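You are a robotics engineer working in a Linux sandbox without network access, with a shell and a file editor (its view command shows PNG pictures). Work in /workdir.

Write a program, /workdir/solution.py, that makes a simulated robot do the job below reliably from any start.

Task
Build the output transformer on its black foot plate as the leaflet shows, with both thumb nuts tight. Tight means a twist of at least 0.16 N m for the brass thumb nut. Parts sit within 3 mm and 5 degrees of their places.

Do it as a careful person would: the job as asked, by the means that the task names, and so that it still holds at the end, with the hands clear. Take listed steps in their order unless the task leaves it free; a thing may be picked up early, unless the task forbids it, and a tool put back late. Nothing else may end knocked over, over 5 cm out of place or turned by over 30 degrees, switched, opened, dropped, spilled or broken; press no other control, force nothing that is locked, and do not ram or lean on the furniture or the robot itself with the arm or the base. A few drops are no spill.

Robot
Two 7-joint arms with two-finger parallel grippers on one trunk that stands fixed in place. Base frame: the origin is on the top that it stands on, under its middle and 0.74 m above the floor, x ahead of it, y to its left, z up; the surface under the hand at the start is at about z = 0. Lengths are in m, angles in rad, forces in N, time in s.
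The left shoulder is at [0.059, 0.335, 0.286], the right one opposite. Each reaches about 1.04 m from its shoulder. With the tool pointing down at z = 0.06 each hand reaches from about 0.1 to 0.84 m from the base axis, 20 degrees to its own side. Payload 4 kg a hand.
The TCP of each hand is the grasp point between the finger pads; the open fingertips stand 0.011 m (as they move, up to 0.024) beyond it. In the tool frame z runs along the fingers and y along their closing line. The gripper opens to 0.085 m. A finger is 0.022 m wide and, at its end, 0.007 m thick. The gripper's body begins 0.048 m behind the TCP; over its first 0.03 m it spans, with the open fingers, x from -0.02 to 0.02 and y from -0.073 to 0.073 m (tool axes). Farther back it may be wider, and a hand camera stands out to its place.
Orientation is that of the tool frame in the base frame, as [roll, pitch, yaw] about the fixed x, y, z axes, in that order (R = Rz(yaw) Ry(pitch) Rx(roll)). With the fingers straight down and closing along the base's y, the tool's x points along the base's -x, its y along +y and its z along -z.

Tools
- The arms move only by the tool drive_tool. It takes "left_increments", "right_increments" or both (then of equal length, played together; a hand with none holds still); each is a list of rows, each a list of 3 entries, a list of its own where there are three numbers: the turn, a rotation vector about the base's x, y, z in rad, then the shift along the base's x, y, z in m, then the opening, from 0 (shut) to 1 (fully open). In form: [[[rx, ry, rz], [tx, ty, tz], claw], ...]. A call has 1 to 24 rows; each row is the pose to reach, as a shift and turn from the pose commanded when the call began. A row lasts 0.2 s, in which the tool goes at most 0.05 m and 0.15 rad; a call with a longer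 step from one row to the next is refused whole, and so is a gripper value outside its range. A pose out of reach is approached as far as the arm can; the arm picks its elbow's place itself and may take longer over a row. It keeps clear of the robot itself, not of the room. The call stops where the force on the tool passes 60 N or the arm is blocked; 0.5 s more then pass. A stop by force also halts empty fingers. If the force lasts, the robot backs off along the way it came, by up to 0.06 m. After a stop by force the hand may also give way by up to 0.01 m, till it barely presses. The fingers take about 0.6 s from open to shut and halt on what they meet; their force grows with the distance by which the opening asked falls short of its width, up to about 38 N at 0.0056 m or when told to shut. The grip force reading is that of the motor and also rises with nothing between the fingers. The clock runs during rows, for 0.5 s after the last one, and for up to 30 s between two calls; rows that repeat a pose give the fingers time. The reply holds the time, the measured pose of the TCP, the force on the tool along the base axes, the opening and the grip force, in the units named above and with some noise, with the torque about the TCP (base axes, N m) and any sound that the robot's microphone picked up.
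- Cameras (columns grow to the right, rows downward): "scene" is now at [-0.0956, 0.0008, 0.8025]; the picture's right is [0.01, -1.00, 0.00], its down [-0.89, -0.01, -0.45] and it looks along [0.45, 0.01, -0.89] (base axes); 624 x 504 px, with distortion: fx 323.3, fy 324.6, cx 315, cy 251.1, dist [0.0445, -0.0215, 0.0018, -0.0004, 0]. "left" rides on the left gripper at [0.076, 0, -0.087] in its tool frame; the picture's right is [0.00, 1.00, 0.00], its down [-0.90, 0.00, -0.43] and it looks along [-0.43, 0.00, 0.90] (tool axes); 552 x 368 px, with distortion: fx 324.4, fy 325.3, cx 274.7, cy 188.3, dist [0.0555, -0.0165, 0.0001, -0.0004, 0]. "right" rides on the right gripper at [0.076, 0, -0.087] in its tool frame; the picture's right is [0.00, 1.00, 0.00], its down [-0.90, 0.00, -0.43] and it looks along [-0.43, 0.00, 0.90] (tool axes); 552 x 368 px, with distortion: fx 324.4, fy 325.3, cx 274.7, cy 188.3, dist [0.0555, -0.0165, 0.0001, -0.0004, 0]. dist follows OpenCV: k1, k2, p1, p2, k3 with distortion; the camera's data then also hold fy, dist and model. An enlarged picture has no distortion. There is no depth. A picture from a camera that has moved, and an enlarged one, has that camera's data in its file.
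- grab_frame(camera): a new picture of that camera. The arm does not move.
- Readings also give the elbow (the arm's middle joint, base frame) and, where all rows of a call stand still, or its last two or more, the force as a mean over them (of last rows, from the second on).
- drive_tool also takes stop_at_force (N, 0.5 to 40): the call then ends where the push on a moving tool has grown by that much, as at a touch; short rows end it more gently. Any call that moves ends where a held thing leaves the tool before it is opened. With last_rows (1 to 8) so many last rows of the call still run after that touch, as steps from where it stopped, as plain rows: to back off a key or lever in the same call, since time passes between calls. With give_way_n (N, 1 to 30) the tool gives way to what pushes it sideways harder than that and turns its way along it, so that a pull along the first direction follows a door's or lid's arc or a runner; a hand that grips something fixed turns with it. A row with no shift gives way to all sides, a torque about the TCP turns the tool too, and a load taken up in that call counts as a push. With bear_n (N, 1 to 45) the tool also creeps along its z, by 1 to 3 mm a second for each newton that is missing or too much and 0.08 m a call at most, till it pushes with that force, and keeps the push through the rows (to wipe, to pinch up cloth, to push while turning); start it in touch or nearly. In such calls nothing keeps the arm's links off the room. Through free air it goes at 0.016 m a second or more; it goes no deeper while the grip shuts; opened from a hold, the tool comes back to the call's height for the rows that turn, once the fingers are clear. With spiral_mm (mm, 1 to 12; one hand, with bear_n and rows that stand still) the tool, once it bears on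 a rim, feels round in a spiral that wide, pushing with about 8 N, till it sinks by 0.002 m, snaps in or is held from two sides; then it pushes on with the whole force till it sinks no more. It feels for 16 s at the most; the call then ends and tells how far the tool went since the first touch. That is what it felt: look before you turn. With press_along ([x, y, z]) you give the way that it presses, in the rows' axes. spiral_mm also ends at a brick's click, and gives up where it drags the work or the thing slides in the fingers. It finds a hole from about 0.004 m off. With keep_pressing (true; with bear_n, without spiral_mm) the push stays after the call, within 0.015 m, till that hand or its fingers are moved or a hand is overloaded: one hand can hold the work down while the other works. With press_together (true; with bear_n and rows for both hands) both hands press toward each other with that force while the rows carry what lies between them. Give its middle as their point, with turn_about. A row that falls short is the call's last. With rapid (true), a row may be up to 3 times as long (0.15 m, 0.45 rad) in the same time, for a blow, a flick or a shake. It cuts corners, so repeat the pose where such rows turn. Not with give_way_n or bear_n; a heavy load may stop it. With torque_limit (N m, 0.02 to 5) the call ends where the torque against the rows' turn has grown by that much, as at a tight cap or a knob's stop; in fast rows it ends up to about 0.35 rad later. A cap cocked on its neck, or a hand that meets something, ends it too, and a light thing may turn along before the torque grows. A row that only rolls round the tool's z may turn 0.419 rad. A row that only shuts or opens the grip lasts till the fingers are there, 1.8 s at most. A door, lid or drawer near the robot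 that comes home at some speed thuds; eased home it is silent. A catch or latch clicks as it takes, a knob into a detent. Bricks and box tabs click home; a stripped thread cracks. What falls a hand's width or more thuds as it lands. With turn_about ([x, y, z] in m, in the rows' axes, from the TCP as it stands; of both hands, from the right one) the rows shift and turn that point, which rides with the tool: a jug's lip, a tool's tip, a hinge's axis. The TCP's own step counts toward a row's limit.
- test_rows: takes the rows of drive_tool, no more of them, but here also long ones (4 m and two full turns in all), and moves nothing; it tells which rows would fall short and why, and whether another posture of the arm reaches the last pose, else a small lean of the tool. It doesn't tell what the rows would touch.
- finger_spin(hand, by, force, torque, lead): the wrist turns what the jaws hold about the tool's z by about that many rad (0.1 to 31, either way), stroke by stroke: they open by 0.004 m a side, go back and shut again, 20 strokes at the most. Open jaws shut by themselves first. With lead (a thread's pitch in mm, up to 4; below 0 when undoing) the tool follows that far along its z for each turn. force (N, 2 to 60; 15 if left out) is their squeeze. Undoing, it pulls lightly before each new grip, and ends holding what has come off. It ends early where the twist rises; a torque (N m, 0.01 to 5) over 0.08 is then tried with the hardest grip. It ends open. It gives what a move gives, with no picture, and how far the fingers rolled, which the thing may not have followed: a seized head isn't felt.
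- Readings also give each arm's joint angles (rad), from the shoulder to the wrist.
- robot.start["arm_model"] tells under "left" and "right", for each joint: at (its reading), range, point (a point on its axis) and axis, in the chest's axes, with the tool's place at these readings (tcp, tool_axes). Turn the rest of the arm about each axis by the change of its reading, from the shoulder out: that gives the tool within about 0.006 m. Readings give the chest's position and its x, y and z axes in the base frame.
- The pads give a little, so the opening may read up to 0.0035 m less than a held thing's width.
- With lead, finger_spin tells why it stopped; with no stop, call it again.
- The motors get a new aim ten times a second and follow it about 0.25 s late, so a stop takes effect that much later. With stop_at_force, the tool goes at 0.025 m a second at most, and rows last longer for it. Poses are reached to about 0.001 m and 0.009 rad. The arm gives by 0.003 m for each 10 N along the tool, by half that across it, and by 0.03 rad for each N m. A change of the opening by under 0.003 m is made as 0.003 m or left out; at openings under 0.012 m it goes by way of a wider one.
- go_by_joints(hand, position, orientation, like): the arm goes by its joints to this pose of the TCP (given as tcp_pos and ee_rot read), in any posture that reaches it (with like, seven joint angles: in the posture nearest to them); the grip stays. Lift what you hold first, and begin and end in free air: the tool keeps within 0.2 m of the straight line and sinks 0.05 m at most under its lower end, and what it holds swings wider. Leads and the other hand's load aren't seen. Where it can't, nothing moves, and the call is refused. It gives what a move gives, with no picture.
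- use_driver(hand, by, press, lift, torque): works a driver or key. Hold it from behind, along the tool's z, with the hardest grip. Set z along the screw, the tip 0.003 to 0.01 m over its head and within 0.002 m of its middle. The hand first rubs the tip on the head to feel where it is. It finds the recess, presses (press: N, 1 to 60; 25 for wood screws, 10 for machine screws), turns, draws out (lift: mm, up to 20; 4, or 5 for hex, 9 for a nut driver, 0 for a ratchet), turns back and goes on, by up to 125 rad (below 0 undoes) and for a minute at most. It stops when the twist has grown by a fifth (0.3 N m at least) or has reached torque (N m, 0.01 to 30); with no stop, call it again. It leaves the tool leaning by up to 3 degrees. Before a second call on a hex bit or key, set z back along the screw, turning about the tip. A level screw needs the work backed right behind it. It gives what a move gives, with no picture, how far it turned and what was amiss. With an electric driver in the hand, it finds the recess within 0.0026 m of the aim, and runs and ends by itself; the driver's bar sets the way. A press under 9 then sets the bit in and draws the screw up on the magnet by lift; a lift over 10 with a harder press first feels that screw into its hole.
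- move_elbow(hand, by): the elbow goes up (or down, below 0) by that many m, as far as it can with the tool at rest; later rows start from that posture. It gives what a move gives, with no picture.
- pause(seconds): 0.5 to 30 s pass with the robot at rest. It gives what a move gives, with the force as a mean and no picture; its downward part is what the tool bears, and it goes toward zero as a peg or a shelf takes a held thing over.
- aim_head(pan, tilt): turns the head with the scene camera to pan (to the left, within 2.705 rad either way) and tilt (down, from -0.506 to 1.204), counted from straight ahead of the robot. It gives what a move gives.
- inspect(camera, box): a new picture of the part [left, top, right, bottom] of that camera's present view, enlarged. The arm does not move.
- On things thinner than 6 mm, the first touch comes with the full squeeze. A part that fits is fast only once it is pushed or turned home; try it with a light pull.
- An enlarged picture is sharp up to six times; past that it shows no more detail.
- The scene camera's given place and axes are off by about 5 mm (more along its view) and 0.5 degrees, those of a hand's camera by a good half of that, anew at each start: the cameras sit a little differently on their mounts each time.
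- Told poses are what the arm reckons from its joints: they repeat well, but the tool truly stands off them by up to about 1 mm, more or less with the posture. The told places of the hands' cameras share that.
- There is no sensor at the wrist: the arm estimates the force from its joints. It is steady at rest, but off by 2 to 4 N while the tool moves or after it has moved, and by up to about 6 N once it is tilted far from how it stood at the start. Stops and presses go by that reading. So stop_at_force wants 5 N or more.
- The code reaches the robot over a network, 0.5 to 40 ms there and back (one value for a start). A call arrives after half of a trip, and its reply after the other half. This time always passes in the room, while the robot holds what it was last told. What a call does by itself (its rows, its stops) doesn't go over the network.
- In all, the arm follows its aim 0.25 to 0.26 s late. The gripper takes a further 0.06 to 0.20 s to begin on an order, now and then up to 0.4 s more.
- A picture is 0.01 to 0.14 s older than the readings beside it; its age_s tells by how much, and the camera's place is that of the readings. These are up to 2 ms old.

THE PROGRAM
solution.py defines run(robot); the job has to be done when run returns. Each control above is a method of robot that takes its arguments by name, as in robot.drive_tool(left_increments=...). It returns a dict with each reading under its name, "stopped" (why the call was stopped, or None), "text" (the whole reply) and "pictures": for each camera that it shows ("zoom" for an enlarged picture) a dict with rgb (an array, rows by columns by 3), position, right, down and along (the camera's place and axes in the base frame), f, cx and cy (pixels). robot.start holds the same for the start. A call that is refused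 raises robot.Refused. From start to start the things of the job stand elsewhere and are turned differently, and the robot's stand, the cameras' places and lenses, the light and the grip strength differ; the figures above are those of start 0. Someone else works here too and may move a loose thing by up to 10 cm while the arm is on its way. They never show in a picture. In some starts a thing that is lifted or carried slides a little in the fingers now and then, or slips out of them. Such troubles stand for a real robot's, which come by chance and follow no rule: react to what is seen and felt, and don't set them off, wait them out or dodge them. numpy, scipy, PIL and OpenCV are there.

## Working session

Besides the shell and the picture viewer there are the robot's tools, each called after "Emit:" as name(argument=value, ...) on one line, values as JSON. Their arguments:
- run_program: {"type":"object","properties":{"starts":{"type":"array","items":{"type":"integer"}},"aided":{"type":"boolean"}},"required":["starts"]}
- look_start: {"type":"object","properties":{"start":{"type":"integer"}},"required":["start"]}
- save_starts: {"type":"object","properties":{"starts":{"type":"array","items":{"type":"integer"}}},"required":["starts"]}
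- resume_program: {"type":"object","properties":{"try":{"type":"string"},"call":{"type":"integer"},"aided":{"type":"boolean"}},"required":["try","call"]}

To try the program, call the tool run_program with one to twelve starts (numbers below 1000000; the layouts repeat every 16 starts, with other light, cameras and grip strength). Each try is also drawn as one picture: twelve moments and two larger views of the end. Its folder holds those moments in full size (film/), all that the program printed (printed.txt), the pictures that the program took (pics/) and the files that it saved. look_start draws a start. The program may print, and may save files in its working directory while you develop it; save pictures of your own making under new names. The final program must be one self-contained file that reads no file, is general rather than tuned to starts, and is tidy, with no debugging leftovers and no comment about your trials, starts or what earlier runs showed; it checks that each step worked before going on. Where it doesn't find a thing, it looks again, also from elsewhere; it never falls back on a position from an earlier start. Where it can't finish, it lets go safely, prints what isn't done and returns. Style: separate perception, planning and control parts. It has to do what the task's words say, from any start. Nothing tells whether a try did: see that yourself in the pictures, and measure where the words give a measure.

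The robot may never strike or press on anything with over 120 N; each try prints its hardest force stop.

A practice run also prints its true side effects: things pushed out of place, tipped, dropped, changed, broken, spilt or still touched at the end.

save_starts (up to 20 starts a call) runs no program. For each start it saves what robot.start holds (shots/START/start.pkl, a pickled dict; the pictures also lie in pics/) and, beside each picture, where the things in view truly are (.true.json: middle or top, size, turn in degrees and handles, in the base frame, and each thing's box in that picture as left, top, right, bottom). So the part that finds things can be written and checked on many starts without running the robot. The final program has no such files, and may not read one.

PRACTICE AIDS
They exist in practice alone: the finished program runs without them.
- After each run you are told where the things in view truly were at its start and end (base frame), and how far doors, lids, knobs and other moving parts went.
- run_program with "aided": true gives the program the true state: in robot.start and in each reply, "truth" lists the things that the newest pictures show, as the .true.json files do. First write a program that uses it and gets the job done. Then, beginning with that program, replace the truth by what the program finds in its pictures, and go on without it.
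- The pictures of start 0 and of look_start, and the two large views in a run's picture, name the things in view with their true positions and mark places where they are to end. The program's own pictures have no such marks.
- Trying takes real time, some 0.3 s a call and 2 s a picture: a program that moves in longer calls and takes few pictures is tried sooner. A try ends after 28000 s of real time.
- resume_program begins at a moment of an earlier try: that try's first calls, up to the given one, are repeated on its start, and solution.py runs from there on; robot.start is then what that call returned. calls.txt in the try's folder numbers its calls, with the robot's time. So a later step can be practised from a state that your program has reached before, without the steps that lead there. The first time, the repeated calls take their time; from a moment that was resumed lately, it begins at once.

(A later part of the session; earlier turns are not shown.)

```bash
cd /workdir && wc -l src/*.py && cat dev/synth.py
```

```text
   259 src/10_geometry.py
   181 src/20_models.py
   325 src/30_vision.py
   243 src/35_world.py
   125 src/37_survey.py
    70 src/40_kinematics.py
   401 src/45_planner.py
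   134 src/50_arm.py
   275 src/55_pilot.py
   489 src/60_builder.py
  2502 total
# synth.py first last : planner on synthetic layouts
exec(open('/workdir/dev/rp.py').read())
from scipy.optimize import minimize
b=state('034_start3','state_0_56'); pl=b.planner; w=pl.world
old=w.board.T.copy(); rel=sorted([inverse(old)@l.T for l in w.leaflets],key=lambda T:-T[0,3])
def settle(kind,x,y,R0):
    def h(t):
        P=kind.shape.skin@(rot([t[0],t[1],0])@R0).T+[x,y,0]
        return (np.clip(-w.beyond_board(P)*8,0,BOARD_TOP*MM)-P[:,2]).max()
    if np.ptp(w.beyond_board(kind.shape.skin@R0.T+[x,y,0])>0*1)if 0 else len(set(w.beyond_board(kind.shape.skin@R0.T+[x,y,0])>0))>1:
        r=minimize(h,[0,0],method='Nelder-Mead',options=dict(initial_simplex=[[0,0],[.03,0],[0,.03]],xatol=1e-3,fatol=1e-6)).x
        if h([0,0])<h(r)+2e-5: r=[0,0]
    else: r=[0,0]
    return pose([x,y,h(r)],rot([r[0],r[1],0])@R0)
def layout(seed):
    g=np.random.default_rng(seed)
    B=pose([g.choice([.31,.36]),g.choice([-.055,-.005,.045,.095,.145,.195]),0],rot(-EZ*math.pi/2))
    mid=pose([g.uniform(-.04,.04),g.uniform(-.014,.011),0],rot(EZ*g.uniform(-.04,.04)))
    L0=rel[0].copy(); L0[:3,3]=[0,0.162,L0[2,3]]; L0[:3,:3]=rot(EX*LEAFLET_LEAN); c=pose([0,.275,0])
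    w.furnish(B,[B@c@mid@inverse(c)@L0]+[B@T for T in rel[1:]]); w.foot.T=B@FOOT_POCKET; w.built=[w.foot]; w.loose=[]
    for k,sh,T in STANDS: w.loose.append(Part(k,w.rest(k,(B@T)[:3,:3],(B@T)[:3,3])))
    for k in (CORE,RED_COIL,YELLOW_COIL,RED_COIL,BAR,SPACER,SPACER,NUT,NUT):
        while 1:
            x,y=g.uniform(-.36,.36 if k.turned else .12),g.uniform(-.32,.22)
            if y<-.23 and g.random()<.6: continue
            p=apply(B,[x,y,0]); 
            if p[0]<-.01 or any(-.215<l[0]<.215 and l[1]>0 for l in [apply(inverse(t.T),p+EZ*.01) for t in w.leaflets]): continue
            R0=rot(EZ*g.uniform(0,6.3))
            if k in(CORE,SPACER) and g.random()<.08: R0=R0@ON_SIDE
            T=settle(k,p[0],p[1],R0)
            if not any(collide(k.shape,T,t.shape,t.T,.02 if t in w.loose else .05 if t in w.bases or t is w.mast else .008) for t in w.things() if t not in w.surfaces) and min(t.shape.distance(apply(inverse(t.T),T[:3,3])) for t in w.furniture+w.bases)>.01: break
        w.loose.append(Part(k,T))
    for a in pl.arms:
        b.pilot.link.readings[a.side+'_joint angles']=a.parking.copy(); a.load=None
    return B
def upto(seed,k):
    B=layout(seed)
    for i,step in enumerate(STEPS):
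        seat=w.foot.T@step.seat
        part=min([p for p in w.loose if p.kind is step.kind],key=lambda p:norm(p.T[:3,3]-seat[:3,3]))
        if i==k: return part,seat
        w.loose.remove(part); part.T=seat; part.margin=0; w.built.append(part)
def check(part,seat):
    out=[]; T0=part.T
    for n in range(5):
        g=pl.choose_grip(part,seat)
        if g is None:
            d=pl.choose_drag(part,seat)
            if d is None: return out+['NOGRIP']
            out.append('drag'); part.T=d.goal; continue
        if pl.route(g.arm,pl.aside(g.arm,aloft(backed_off(g.tool,READY),FULL_OPENING),0)) is None: return out+['NOROUTE']
        hold=inverse(g.tool)@part.T; a=g.arm; q=a.chain.solve(g.tool)
        if q is None or pl.posture(a,g.tool,aloft(g.tool,g.width,Thing(part.shape,hold))) is None: return out+['NOLIFT',q is None,'tilt %.0f'%math.degrees(tilt_of(g.tool))]
        if next(pl.placings(a,q,part,hold,g.width,[seat],part.kind.lean),None): return out
        R=b.pilot.link.readings; T=aloft(g.tool,g.width,Thing(part.shape,hold)); keep=dict(R)
        R.update({a.side+'_joint angles':a.chain.solve(T,q),a.side+'_tcp_pos':T[:3,3],a.side+'_ee_rot':Rotation.from_matrix(T[:3,:3]).as_euler('xyz'),a.side+'_grip_width':g.width})
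        w.loose.remove(part); a.load,a.load_width=Part(part.kind,hold),g.width
        p=pl.way_station(a,seat); a.load=None; w.loose.append(part); R.update(keep)
        if p is None: return out+['NOSTATION']
        out.append('lay'); part.T=p.T
    return out+['LOOP']
if __name__=='__main__' and len(sys.argv)>2:
  for seed in range(int(sys.argv[1]),int(sys.argv[2])):
    B=layout(seed)
    for i,step in enumerate(STEPS):
        seat=w.foot.T@step.seat
        part=min([p for p in w.loose if p.kind is step.kind],key=lambda p:norm(p.T[:3,3]-seat[:3,3])); T0=part.T
        if step.kind not in (WASHER,CLAMP,TERMINAL):
            t=time.time(); r=check(part,seat)
            print(seed,i,step.kind.name.replace(' ','_'),'board',B[:2,3],'at',(apply(inverse(B),T0[:3,3])*1e3).round(),'tilt %.0f'%math.degrees(angle_between(T0[:3,2],EZ)),*r,'%.0fs'%(time.time()-t),flush=True)
        w.loose.remove(part); part.T=seat; part.margin=0; w.built.append(part)
```

```bash
cd /workdir && cat src/45_planner.py
```

```text
TRAVEL_HEIGHT = 0.142  # of the lowest point of hand and load: over the studs and their nuts
SWEEP_HEIGHT = 0.1     # the least that is left of it where a route sags: over any loose part
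READY = 0.06           # how far behind a grip the hand stops to look
FINGER_ROOM, PALM_ROOM, LINK_RADIUS = 1.0 * MM, 5 * MM, 0.055
RELEASE = 6 * MM       # how much wider than a part the jaws open to let go of it
STEEPEST, LEAST_BITE = 1.1, 2.6 * MM
MIDFIELD = (0.3, 0.0)  # where both arms reach best
WRIST_ROLL = 0.45      # the most that a straight move may roll the forearm; past that the arm swings its elbow out
APART = 0.08           # how far behind their meeting two hands wait
DETOUR = [0, -0.2, 0, 0, 0, 0, 0], [0.25, 0.25, 0, 0.3, 0.3, 0.3, 0.5]  # mean and spread of a detour's joint angles


def tool_down(yaw, lean=0.0):
    return rot(EZ * yaw) @ np.diag([-1.0, 1.0, -1.0]) @ rot(EY * lean)


def backed_off(tool, distance):
    return shifted(tool, -distance * tool[:3, 2])


def lowest_point(tool, opening, load):
    shapes = [(fingers(opening), tool), (PALM, tool)] + ([(load.shape, tool @ load.T)] if load else [])
    return min((shape.skin @ T[2, :3]).min() + T[2, 3] for shape, T in shapes)


def aloft(tool, opening, load=None):
    """The tool's pose raised, if need be, to the height at which it travels."""
    return shifted(tool, EZ * max(0.0, TRAVEL_HEIGHT - lowest_point(tool, opening, load)))


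def bite(part, tool, width):
    """How far the pads reach in over the sides of a part, or over the line along which they touch a round one."""
    if part.kind.turned:
        body = part.shape.solids[0]
        x, _, z = apply(inverse(tool) @ part.T, body.centre + body.heights(MM)[:, None] * EZ).T
        return np.minimum(PAD_WIDTH / 2 - np.abs(x), fingertip(width) - z).max()
    x, y, z = apply(inverse(tool) @ part.T, part.shape.skin).T
    return fingertip(width) - z[(np.abs(x) < PAD_WIDTH / 2) & (np.abs(y) > width / 2 - 1.5 * MM)].min(initial=1.0)


def opposite_grip(plate, tool, width):
    """The pose of a second tool that takes a held plate from its upper face, beside the fingers of the first."""
    held_at = apply(inverse(plate) @ tool, EZ * fingertip(width))[0]
    R = np.diag([1.0, -1.0, -1.0]) if plate[:3, 0] @ tool[:3, 0] > 0 else np.diag([-1.0, 1.0, -1.0])
    return plate @ pose([held_at - math.copysign(PAD_WIDTH + 8 * MM, held_at), 0, fingertip(width) - 8 * MM], R)


def sweep_length(start, end):
    """About the longest way that a point of the arm goes between two postures."""
    return float(np.abs(end - start) @ [0.6, 0.6, 0.4, 0.5, 0.3, 0.3, 0.1])


class Grip:
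    """A way to take a part: the arm, its tool's pose, the part's width there and how far the jaws open."""

    def __init__(self, arm, tool, width, opening, cost):
        self.arm, self.tool, self.width, self.opening, self.cost = arm, tool, width, opening, cost


class Placing:
    """A way to put a held part down: its pose there, and how far above that the fingers must let go."""

    def __init__(self, T, drop, cost):
        self.T, self.drop, self.cost = T, drop, cost


class Drag:
    """A way to draw a part along under the shut fingers: the arm, its tool's pose on the part, the part's pose after."""

    def __init__(self, arm, tool, goal):
        self.arm, self.tool, self.goal = arm, tool, goal


@contextlib.contextmanager
def supposing(part, T):
    was, part.T = part.T, T
    try:
        yield
    finally:
        part.T = was


class Planner:
    """Chooses grips, places and routes that are within reach and clear of everything known."""

    def __init__(self, world, arms):
        self.world, self.arms, self.random = world, arms, np.random.default_rng(0)

    def other(self, arm):
        return self.arms[1 - self.arms.index(arm)]

    def hand_clear(self, tool, opening, besides=None, load=None, extra=0.0):
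        shapes = [(fingers(opening), tool, FINGER_ROOM), (PALM, tool, PALM_ROOM)]
        if load:
            shapes.append((load.shape, tool @ load.T, FINGER_ROOM))
        return not any(collide(shape, T, thing.shape, thing.T,
                               room + thing.margin + (0 if thing in self.world.surfaces else extra))
                       for thing in self.world.things(besides) for shape, T, room in shapes)

    def links_clear(self, arm, joints):
        _, points, _ = arm.chain.forward(joints)
        shares = np.linspace(0, 1, 9)[:, None]
        links = np.vstack([points[1] + shares[3:] * (points[3] - points[1]), points[3] + shares * (points[5] - points[3])])
        if np.linalg.norm(links[:, None] - self.other(arm).parked_points, axis=2).min() < LINK_RADIUS + 0.1:
            return False
        return not any(thing.shape.touches(apply(inverse(thing.T), links), LINK_RADIUS + thing.margin)
                       for thing in self.world.furniture)

    def posture(self, arm, *tools):
        """Joint angles for the first pose, if the arm can pass through all of them; else None."""
        first = joints = arm.chain.solve(tools[0])
        for tool in tools[1:]:
            joints = None if joints is None else arm.chain.solve(tool, joints)
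        if joints is None or abs(joints[4] - first[4]) > WRIST_ROLL:
            return None
        return first if self.links_clear(arm, first) and self.links_clear(arm, joints) else None

    def effort(self, arm, start, joints):
        """A cost for a long way and for a posture near the arm's limits."""
        return 0.08 * np.abs(joints - start).max() + 2 * max(0.0, 0.25 - arm.chain.slack(joints))

    def line_clear(self, start, end, opening, besides=None, load=None):
        count = math.ceil(norm(end[:3, 3] - start[:3, 3]) / 0.015)
        return all(self.hand_clear(shifted(start, (end[:3, 3] - start[:3, 3]) * (i + 1) / count), opening, besides, load)
                   for i in range(count))

    def choose_grip(self, part, seat, nearby=None):
        """A grip for building a part in, else for turning it nearer to upright, else for moving it; or None.

        An arm that is nearby already is preferred, and so is a grip unlike those that have failed.
        """
        choices = [(self.arms, part.failed_grips)] + [(self.arms, [])] * bool(part.failed_grips)
        for arms, shunned in [([nearby], part.failed_grips)] * bool(nearby) + choices:
            grip = (self.useful_grip(arms, part, seat, shunned)
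                    or self.plan(arms, part, self.resting_places(part, as_it_is=True), STEEPEST, shunned))
            if grip:
                return grip
        return None

    def useful_grip(self, arms, part, seat, shunned=()):
        return (self.plan(arms, part, [seat], part.kind.lean, shunned)
                or self.plan(arms, part, self.resting_places(part), STEEPEST, shunned))

    def way_station(self, arm, seat):
        """A way to lay the held part down, if possible such that it can be taken on from there; or None."""
        part, found = Part(arm.load.kind, arm.tool @ arm.load.T), []
        for as_it_is, most_drop in ((False, 9), (True, 30)):
            goals = self.resting_places(part, as_it_is)
            for placing in itertools.islice(self.placings(arm, arm.joints, part, arm.load.T, arm.load_width, goals,
                                                          STEEPEST + 0.2, most_drop), 12):
                if self.route(arm, aloft(placing.T @ inverse(arm.load.T), arm.opening, arm.load)):
                    if self.useful_grip(self.arms, Part(part.kind, placing.T), seat):
                        return placing
                    found.append(placing)
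        return next(iter(found), None)

    def plan(self, arms, part, goals, lean, shunned):
        """The best grip from which the part can be put at one of the goals, or None."""
        best = None
        for cost, R, width in sorted(self.orientations(part, goals, lean), key=lambda item: item[0]):
            if best and cost + 0.15 >= best.cost:
                break
            for arm in arms:
                if any(g.arm is arm and norm(rotvec(g.tool[:3, :3].T @ R)) < 0.2 for g in shunned):
                    continue
                for grip, joints in itertools.islice(self.grips(arm, part, R, width), 3):
                    grip.cost += cost
                    if best and grip.cost >= best.cost:
                        break
                    placing = next(self.placings(arm, joints, part, inverse(grip.tool) @ part.T, width, goals, lean, 6), None)
                    if placing:
                        grip.cost += placing.cost
                        best = grip if best is None or grip.cost < best.cost else best
                        break
        return best

    @staticmethod
    def orientations(part, goals, lean):
        """The tool's orientations with the pads flat on the part, each with a cost for leaning and the width."""
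        kind, R = part.kind, part.T[:3, :3]
        downs = np.unique(np.reshape([-(goal @ S)[2, :3] for goal in goals for S in kind.symmetries], (-1, 3)).round(3), axis=0)
        if kind.turned:
            across = np.cross(EZ, R[:, 2]) if abs(R[2, 2]) < 0.995 else np.cross(EX, R[:, 2])
            closings = [(rot(R[:, 2] * a) @ unit(across), kind.size[1]) for a in np.radians(np.arange(0, 360, 15))]
        else:
            closings = [(s * R @ axis, kind.size @ axis) for axis in kind.closings for s in SIDES]
        for y, width in closings:
            square = R[:, 2] if abs(R[:, 2] @ y) < 0.5 else R[:, 1]
            for angle in np.radians(np.arange(0, 360, 7.5)):
                z = rot(y * angle) @ square
                taking, giving = angle_between(z, -EZ), math.acos(min((downs @ (R.T @ z)).max(initial=-1), 1))
                if taking < STEEPEST and giving < lean:
                    yield 1.5 * taking ** 2 + 1.5 * giving ** 2 + 2 * giving, np.column_stack([np.cross(y, z), y, z]), width

    def grips(self, arm, part, R, width):
        """Grips in that orientation that are clear and within reach, the deepest and most central first."""
        depths, offsets = part.kind.depths, [R[:, 0] * x * MM for x in (0, -4, 4, -8, 8)]
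        if part.kind.marks:
            offsets += [part.T[:3, 0] * x * MM for x in (-20, 20, -32, 32)]
        if part.kind is NUT and R[:, 2] @ part.T[:3, 2] < -0.99:
            depths, offsets = SPIN_DEPTHS, offsets[:1]
        if part.kind is CLAMP and R[:, 2] @ part.T[:3, 2] > 0:
            depths = depths - LIP_HEIGHT
        middle = pose(part.T[:3, 3] - R[:, 2] * (fingertip(width) - depths[0]), R)
        ready = backed_off(middle, READY)
        joints = self.posture(arm, aloft(ready, FULL_OPENING), ready, middle)
        if joints is None or not self.hand_clear(ready, width, part):
            return
        hidden = hidden_from(apply(ready, arm.mount[:3, 3]), apply(part.T, part.shape.inside[:20]), self.world.blockers(part))
        options = [(2 * hidden.mean() + 0.2 * k + 50 * norm(offset) + c, R[:, 2] * (depth - depths[0]) + offset, gap, extra)
                   for k, depth in enumerate(depths) for offset in offsets
                   for gap, extra, c in ((12 * MM, 5 * MM, 0), (10 * MM, 0, 0.4), (5 * MM, 0, 1.0))]
        for cost, shift, gap, extra in sorted(options, key=lambda item: item[0]):
            tool, opening = shifted(middle, shift), min(width + gap, FULL_OPENING)
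            if part.kind.turned and bite(part, tool, width) < LEAST_BITE:
                continue
            if not (self.hand_clear(tool, width, part) and self.hand_clear(tool, opening, part, extra=extra)):
                continue
            ready = backed_off(tool, READY)
            if (self.line_clear(tool, ready, opening, part) and self.line_clear(ready, aloft(ready, opening), opening, part)
                    and self.line_clear(tool, aloft(tool, width), width, part)):
                yield Grip(arm, tool, width, opening, cost + self.effort(arm, arm.joints, joints)), joints

    def placings(self, arm, joints, part, hold, width, goals, lean, most_drop=9):
        """The ways to put a part, held like that, at one of the goals; the best first."""
        options = []
        for T in (goal @ S for goal in goals for S in part.kind.symmetries):
            tool = T @ inverse(hold)
            guess = arm.chain.first_guess(tool) if tilt_of(tool) < lean else None
            if guess is not None:
                options.append((self.effort(arm, joints, guess) + 3 * tilt_of(tool) ** 2, T, tool))
        for cost, T, tool in sorted(options, key=lambda item: item[0])[:32]:
            high = aloft(tool, width, Thing(part.shape, hold))
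            reached = self.posture(arm, high, tool)
            if reached is None or arm.chain.slack(reached) < 0.08:
                continue
            for drop in np.arange(most_drop + 1) * MM:
                low = shifted(tool, EZ * drop)
                if self.hand_clear(low, width, part) and self.hand_clear(low, width + RELEASE, part):
                    if self.line_clear(low, high, width + RELEASE, part):
                        yield Placing(T, drop, cost + 30 * drop)
                    break

    def resting_places(self, part, as_it_is=False):
        """Poses on free, level spots in front of the arms, in which the part lies nearer to upright or as it is."""
        kind, world = part.kind, self.world
        wanted = max(0, kind.turns_left(part.T) - 1)
        rests = [part.T[:3, :3]] if as_it_is else [rest for rest, turns in kind.rests if turns == wanted]
        radius = max(np.linalg.norm(kind.shape.skin @ rest[:2].T, axis=1).max() for rest in rests)
        spots = grid(np.arange(0.12, 0.53, 0.01), np.arange(-0.3, 0.41, 0.01), [0.0])
        beyond = world.beyond_board(spots)
        spots[:, 2] = (beyond < 0) * BOARD_TOP * MM
        room = np.min([thing.shape.distance(apply(inverse(thing.T), spots + EZ * z)) - thing.margin
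                       for thing in world.things(part) if thing not in world.surfaces for z in (0.01, 0.06)], axis=0) - radius
        appeal = np.minimum(room, 0.06) - 0.1 * np.linalg.norm(spots[:, :2] - MIDFIELD, axis=1)
        usable = (room > 0.012) & (np.abs(beyond) > radius + 4 * MM)
        chosen = []
        for spot in spots[usable][np.argsort(-appeal[usable])]:
            if len(chosen) < 4 and all(norm(spot - other) > 0.08 for other in chosen):
                chosen.append(spot)
        spins = [0.0] if kind.turned and not as_it_is else np.arange(0, 2 * math.pi, math.pi / 4)
        return [lying(kind, rot(EZ * spin) @ rest, spot, spot[2]) for spot in chosen for rest in rests for spin in spins]

    def meeting(self, giver):
        """A pose in which an arm holds its plate out, in free air, for the other hand to take; or None."""
        taker, load, options = self.other(giver), giver.load, []
        way = unit(taker.chain.shoulder - giver.chain.shoulder)
        for x, y, z, roll in grid((0.4, 0.5), (0, 0.06, 0.12), (0.28, 0.38), np.arange(8) * math.pi / 4):
            plate = pose([x, y, z], swing(EZ, way) @ rot(EZ * roll))
            giving = plate @ inverse(load.T)
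            hands = (giver, giving, load), (taker, opposite_grip(plate, giving, giver.load_width), None)
            postures = [self.posture(arm, backed_off(tool, APART), tool) for arm, tool, _ in hands]
            if all(q is not None for q in postures) and all(
                    self.hand_clear(backed_off(tool, back), FULL_OPENING, load=held, extra=0.02)
                    for _, tool, held in hands for back in (0, APART)):
                options.append((sum(self.effort(arm, arm.joints, q) for arm, q in zip((giver, taker), postures)) + z, giving))
        return min(options, key=lambda item: item[0], default=(0, None))[1]

    def choose_drag(self, part, seat):
        """A way to draw a part that can't be gripped to where it can; or None."""
        touches = sorted(self.touches(part), key=lambda item: item[0])
        for goal in itertools.islice(self.drag_goals(part), 20):
            shift = goal[:3, 3] - part.T[:3, 3]
            drags = (Drag(arm, tool, goal) for _, arm, tool in touches
                     if self.posture(arm, tool, shifted(tool, shift), aloft(shifted(tool, shift), 0)) is not None
                     and self.line_clear(tool, shifted(tool, shift), 0, part))
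            drag = next(drags, None)
            with supposing(part, goal):
                if drag and self.choose_grip(part, seat):
                    return drag
        return None

    def touches(self, part):
        """Clear poses of the shut fingers on top of a part, each with its cost and its arm."""
        column = part.T[:3, 3] + np.arange(0, part.shape.reach, 0.5 * MM)[:, None] * EZ
        inside = np.min([solid.distance(apply(inverse(part.T), column)) for solid in part.shape.solids], axis=0) < 0
        top = column[np.flatnonzero(inside).max(initial=0)]
        leans = [np.zeros(3)] + [rot(EZ * a) @ EX * lean for lean in (0.3, 0.6) for a in np.arange(8) * math.pi / 4]
        for arm, lean, yaw in itertools.product(self.arms, leans, np.arange(8) * math.pi / 4):
            tool = backed_off(pose(top, rot(lean) @ tool_down(yaw)), fingertip(0))
            tool = shifted(tool, EZ * (top[2] - lowest_point(tool, 0, None)))
            joints = self.posture(arm, aloft(tool, 0), tool)
            if joints is not None and self.hand_clear(tool, 0, part) and self.line_clear(tool, aloft(tool, 0), 0, part):
                yield self.effort(arm, arm.joints, joints) + 2 * norm(lean), arm, tool

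    def drag_goals(self, part):
        """Level poses to which a part can slide without meeting anything or climbing the board; the best first."""
        world, R, goals = self.world, part.kind.squared(part.T[:3, :3]), []
        others = [thing for thing in world.things(part) if thing not in world.surfaces]
        from_board = world.beyond_board(apply(part.T, part.shape.skin)).min() < -1.5 * MM
        for bearing in heading(world.board.T) + np.arange(16) * math.pi / 8:
            for distance in np.arange(0.01, 0.2, 0.01):
                point = part.T[:3, 3] + rot(EZ * bearing) @ EX * distance
                T = lying(part.kind, R, point, world.ground(point))
                skin = apply(T, part.shape.skin)
                room = min(thing.shape.distance(apply(inverse(thing.T), skin)).min() - thing.margin for thing in others)
                beyond = world.beyond_board(skin)
                if room < min(0.0, distance / 4 - 8 * MM) or (beyond.min() < -1.5 * MM and not from_board):
                    break
                if distance > 0.025 and (beyond.min() > -1.5 * MM or beyond.max() < -3 * MM):
                    goals.append((min(room, 0.03) - 0.2 * norm(point[:2] - MIDFIELD) - 0.1 * distance, T))
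        chosen = []
        for _, T in sorted(goals, key=lambda item: -item[0]):
            if all(norm(T[:3, 3] - other[:3, 3]) > 0.025 for other in chosen):
                chosen.append(T)
        return iter(chosen)

    def route(self, arm, tool):
        """Postures that take the arm to a pose without touching anything, the last being the goal; or None."""
        start, goal = arm.joints, arm.chain.solve(tool)
        if goal is None:
            return None
        for rise, pull in ((0, 0), (0.04, 0), (0.1, 0.04), (0.2, 0.08)):
            for vias in ([(start + goal) / 2], [start, goal]) if rise else ([],):
                path = [start] + [self.raised(arm, q, rise, pull) for q in vias] + [goal]
                if all(q is not None for q in path) and all(self.sweep_clear(arm, a, b) for a, b in zip(path, path[1:])):
                    return path[1:]
        return self.detour(arm, start, goal)

    def detour(self, arm, start, goal):
        """A route through random postures, grown from both ends until these meet; or None."""
        trees = [[start]], [[goal]]
        for _ in range(150):
            via = start + self.random.uniform(-0.1, 1.1) * (goal - start) + self.random.normal(*DETOUR)
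            if arm.chain.slack(via) > 0 and self.pose_clear(arm, via, 0.012):
                paths = [min(tree, key=lambda path: sweep_length(path[-1], via)) + [via] for tree in trees]
                joined = [self.sweep_clear(arm, *path[-2:]) for path in paths]
                if all(joined):
                    return self.shortened(arm, paths[0] + paths[1][-2::-1])
                for tree, path in itertools.compress(zip(trees, paths), joined):
                    tree.append(path)
        return None

    def shortened(self, arm, path):
        """The postures of a clear path after the first, less those that can be skipped."""
        skip = next((k for k in range(len(path) - 1, 1, -1) if self.sweep_clear(arm, path[0], path[k])), 1)
        return path[1:] if len(path) < 3 else [path[skip]] + self.shortened(arm, path[skip:])

    @staticmethod
    def raised(arm, joints, rise, pull):
        tool = arm.chain.forward(joints)[0]
        inward = (arm.chain.shoulder - tool[:3, 3]) * [1, 1, 0]
        return arm.chain.solve(shifted(tool, EZ * rise + unit(inward) * np.clip(norm(inward) - 0.3, 0, pull)), joints)

    def pose_clear(self, arm, joints, extra):
        tool = arm.chain.forward(joints)[0]
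        return (lowest_point(tool, arm.opening, arm.load) > SWEEP_HEIGHT and self.links_clear(arm, joints)
                and self.hand_clear(tool, arm.opening, load=arm.load, extra=extra))

    def sweep_clear(self, arm, start, end):
        length = sweep_length(start, end)
        shares = np.linspace(0, 1, math.ceil(length / 0.02) + 1)[1:-1]
        return all(self.pose_clear(arm, start + s * (end - start), min(0.012, 0.15 * length * min(s, 1 - s) - 0.004))
                   for s in self.random.permutation(shares))

    def vantage(self, arm, point, distance, yaws, leans):
        """The handiest clear pose from which the arm's camera sees a point from that far; or None."""
        options = []
        for yaw, lean in itertools.product(yaws, leans):
            R = tool_down(yaw, lean)
            sight = arm.mount[:3, 3] + distance * unit([-0.35, 0, 1])
            tool = aloft(pose(point - R @ sight, R), arm.opening)
            joints = self.posture(arm, tool)
            if joints is not None:
                slant = angle_between(apply(tool, arm.mount[:3, 3]) - point, EZ)
                options.append((self.effort(arm, arm.joints, joints) + 0.5 * slant ** 2, tool))
        return next((tool for _, tool in sorted(options, key=lambda item: item[0])
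                     if self.hand_clear(tool, arm.opening, extra=0.015)), None)

    def aside(self, arm, tool, bearing, distance=0.045):
        """A clear pose a little to the side of this one, for a view from another angle."""
        way = rot(EZ * bearing) @ unit(tool[:3, 1] * [1, 1, 0])
        return self.towards(arm, tool, way * distance, (1, -1, 0.45, -0.45))

    def towards(self, arm, tool, shift, shares=(1, 0.75, 0.5, 0.25)):
        """The pose shifted by the first of the shares of a shift that leaves the hand clear and within reach."""
        poses = (shifted(tool, shift * share) for share in shares)
        return next((T for T in poses if self.posture(arm, T) is not None
                     and self.hand_clear(T, FULL_OPENING, load=arm.load, extra=0.01)), tool)
```

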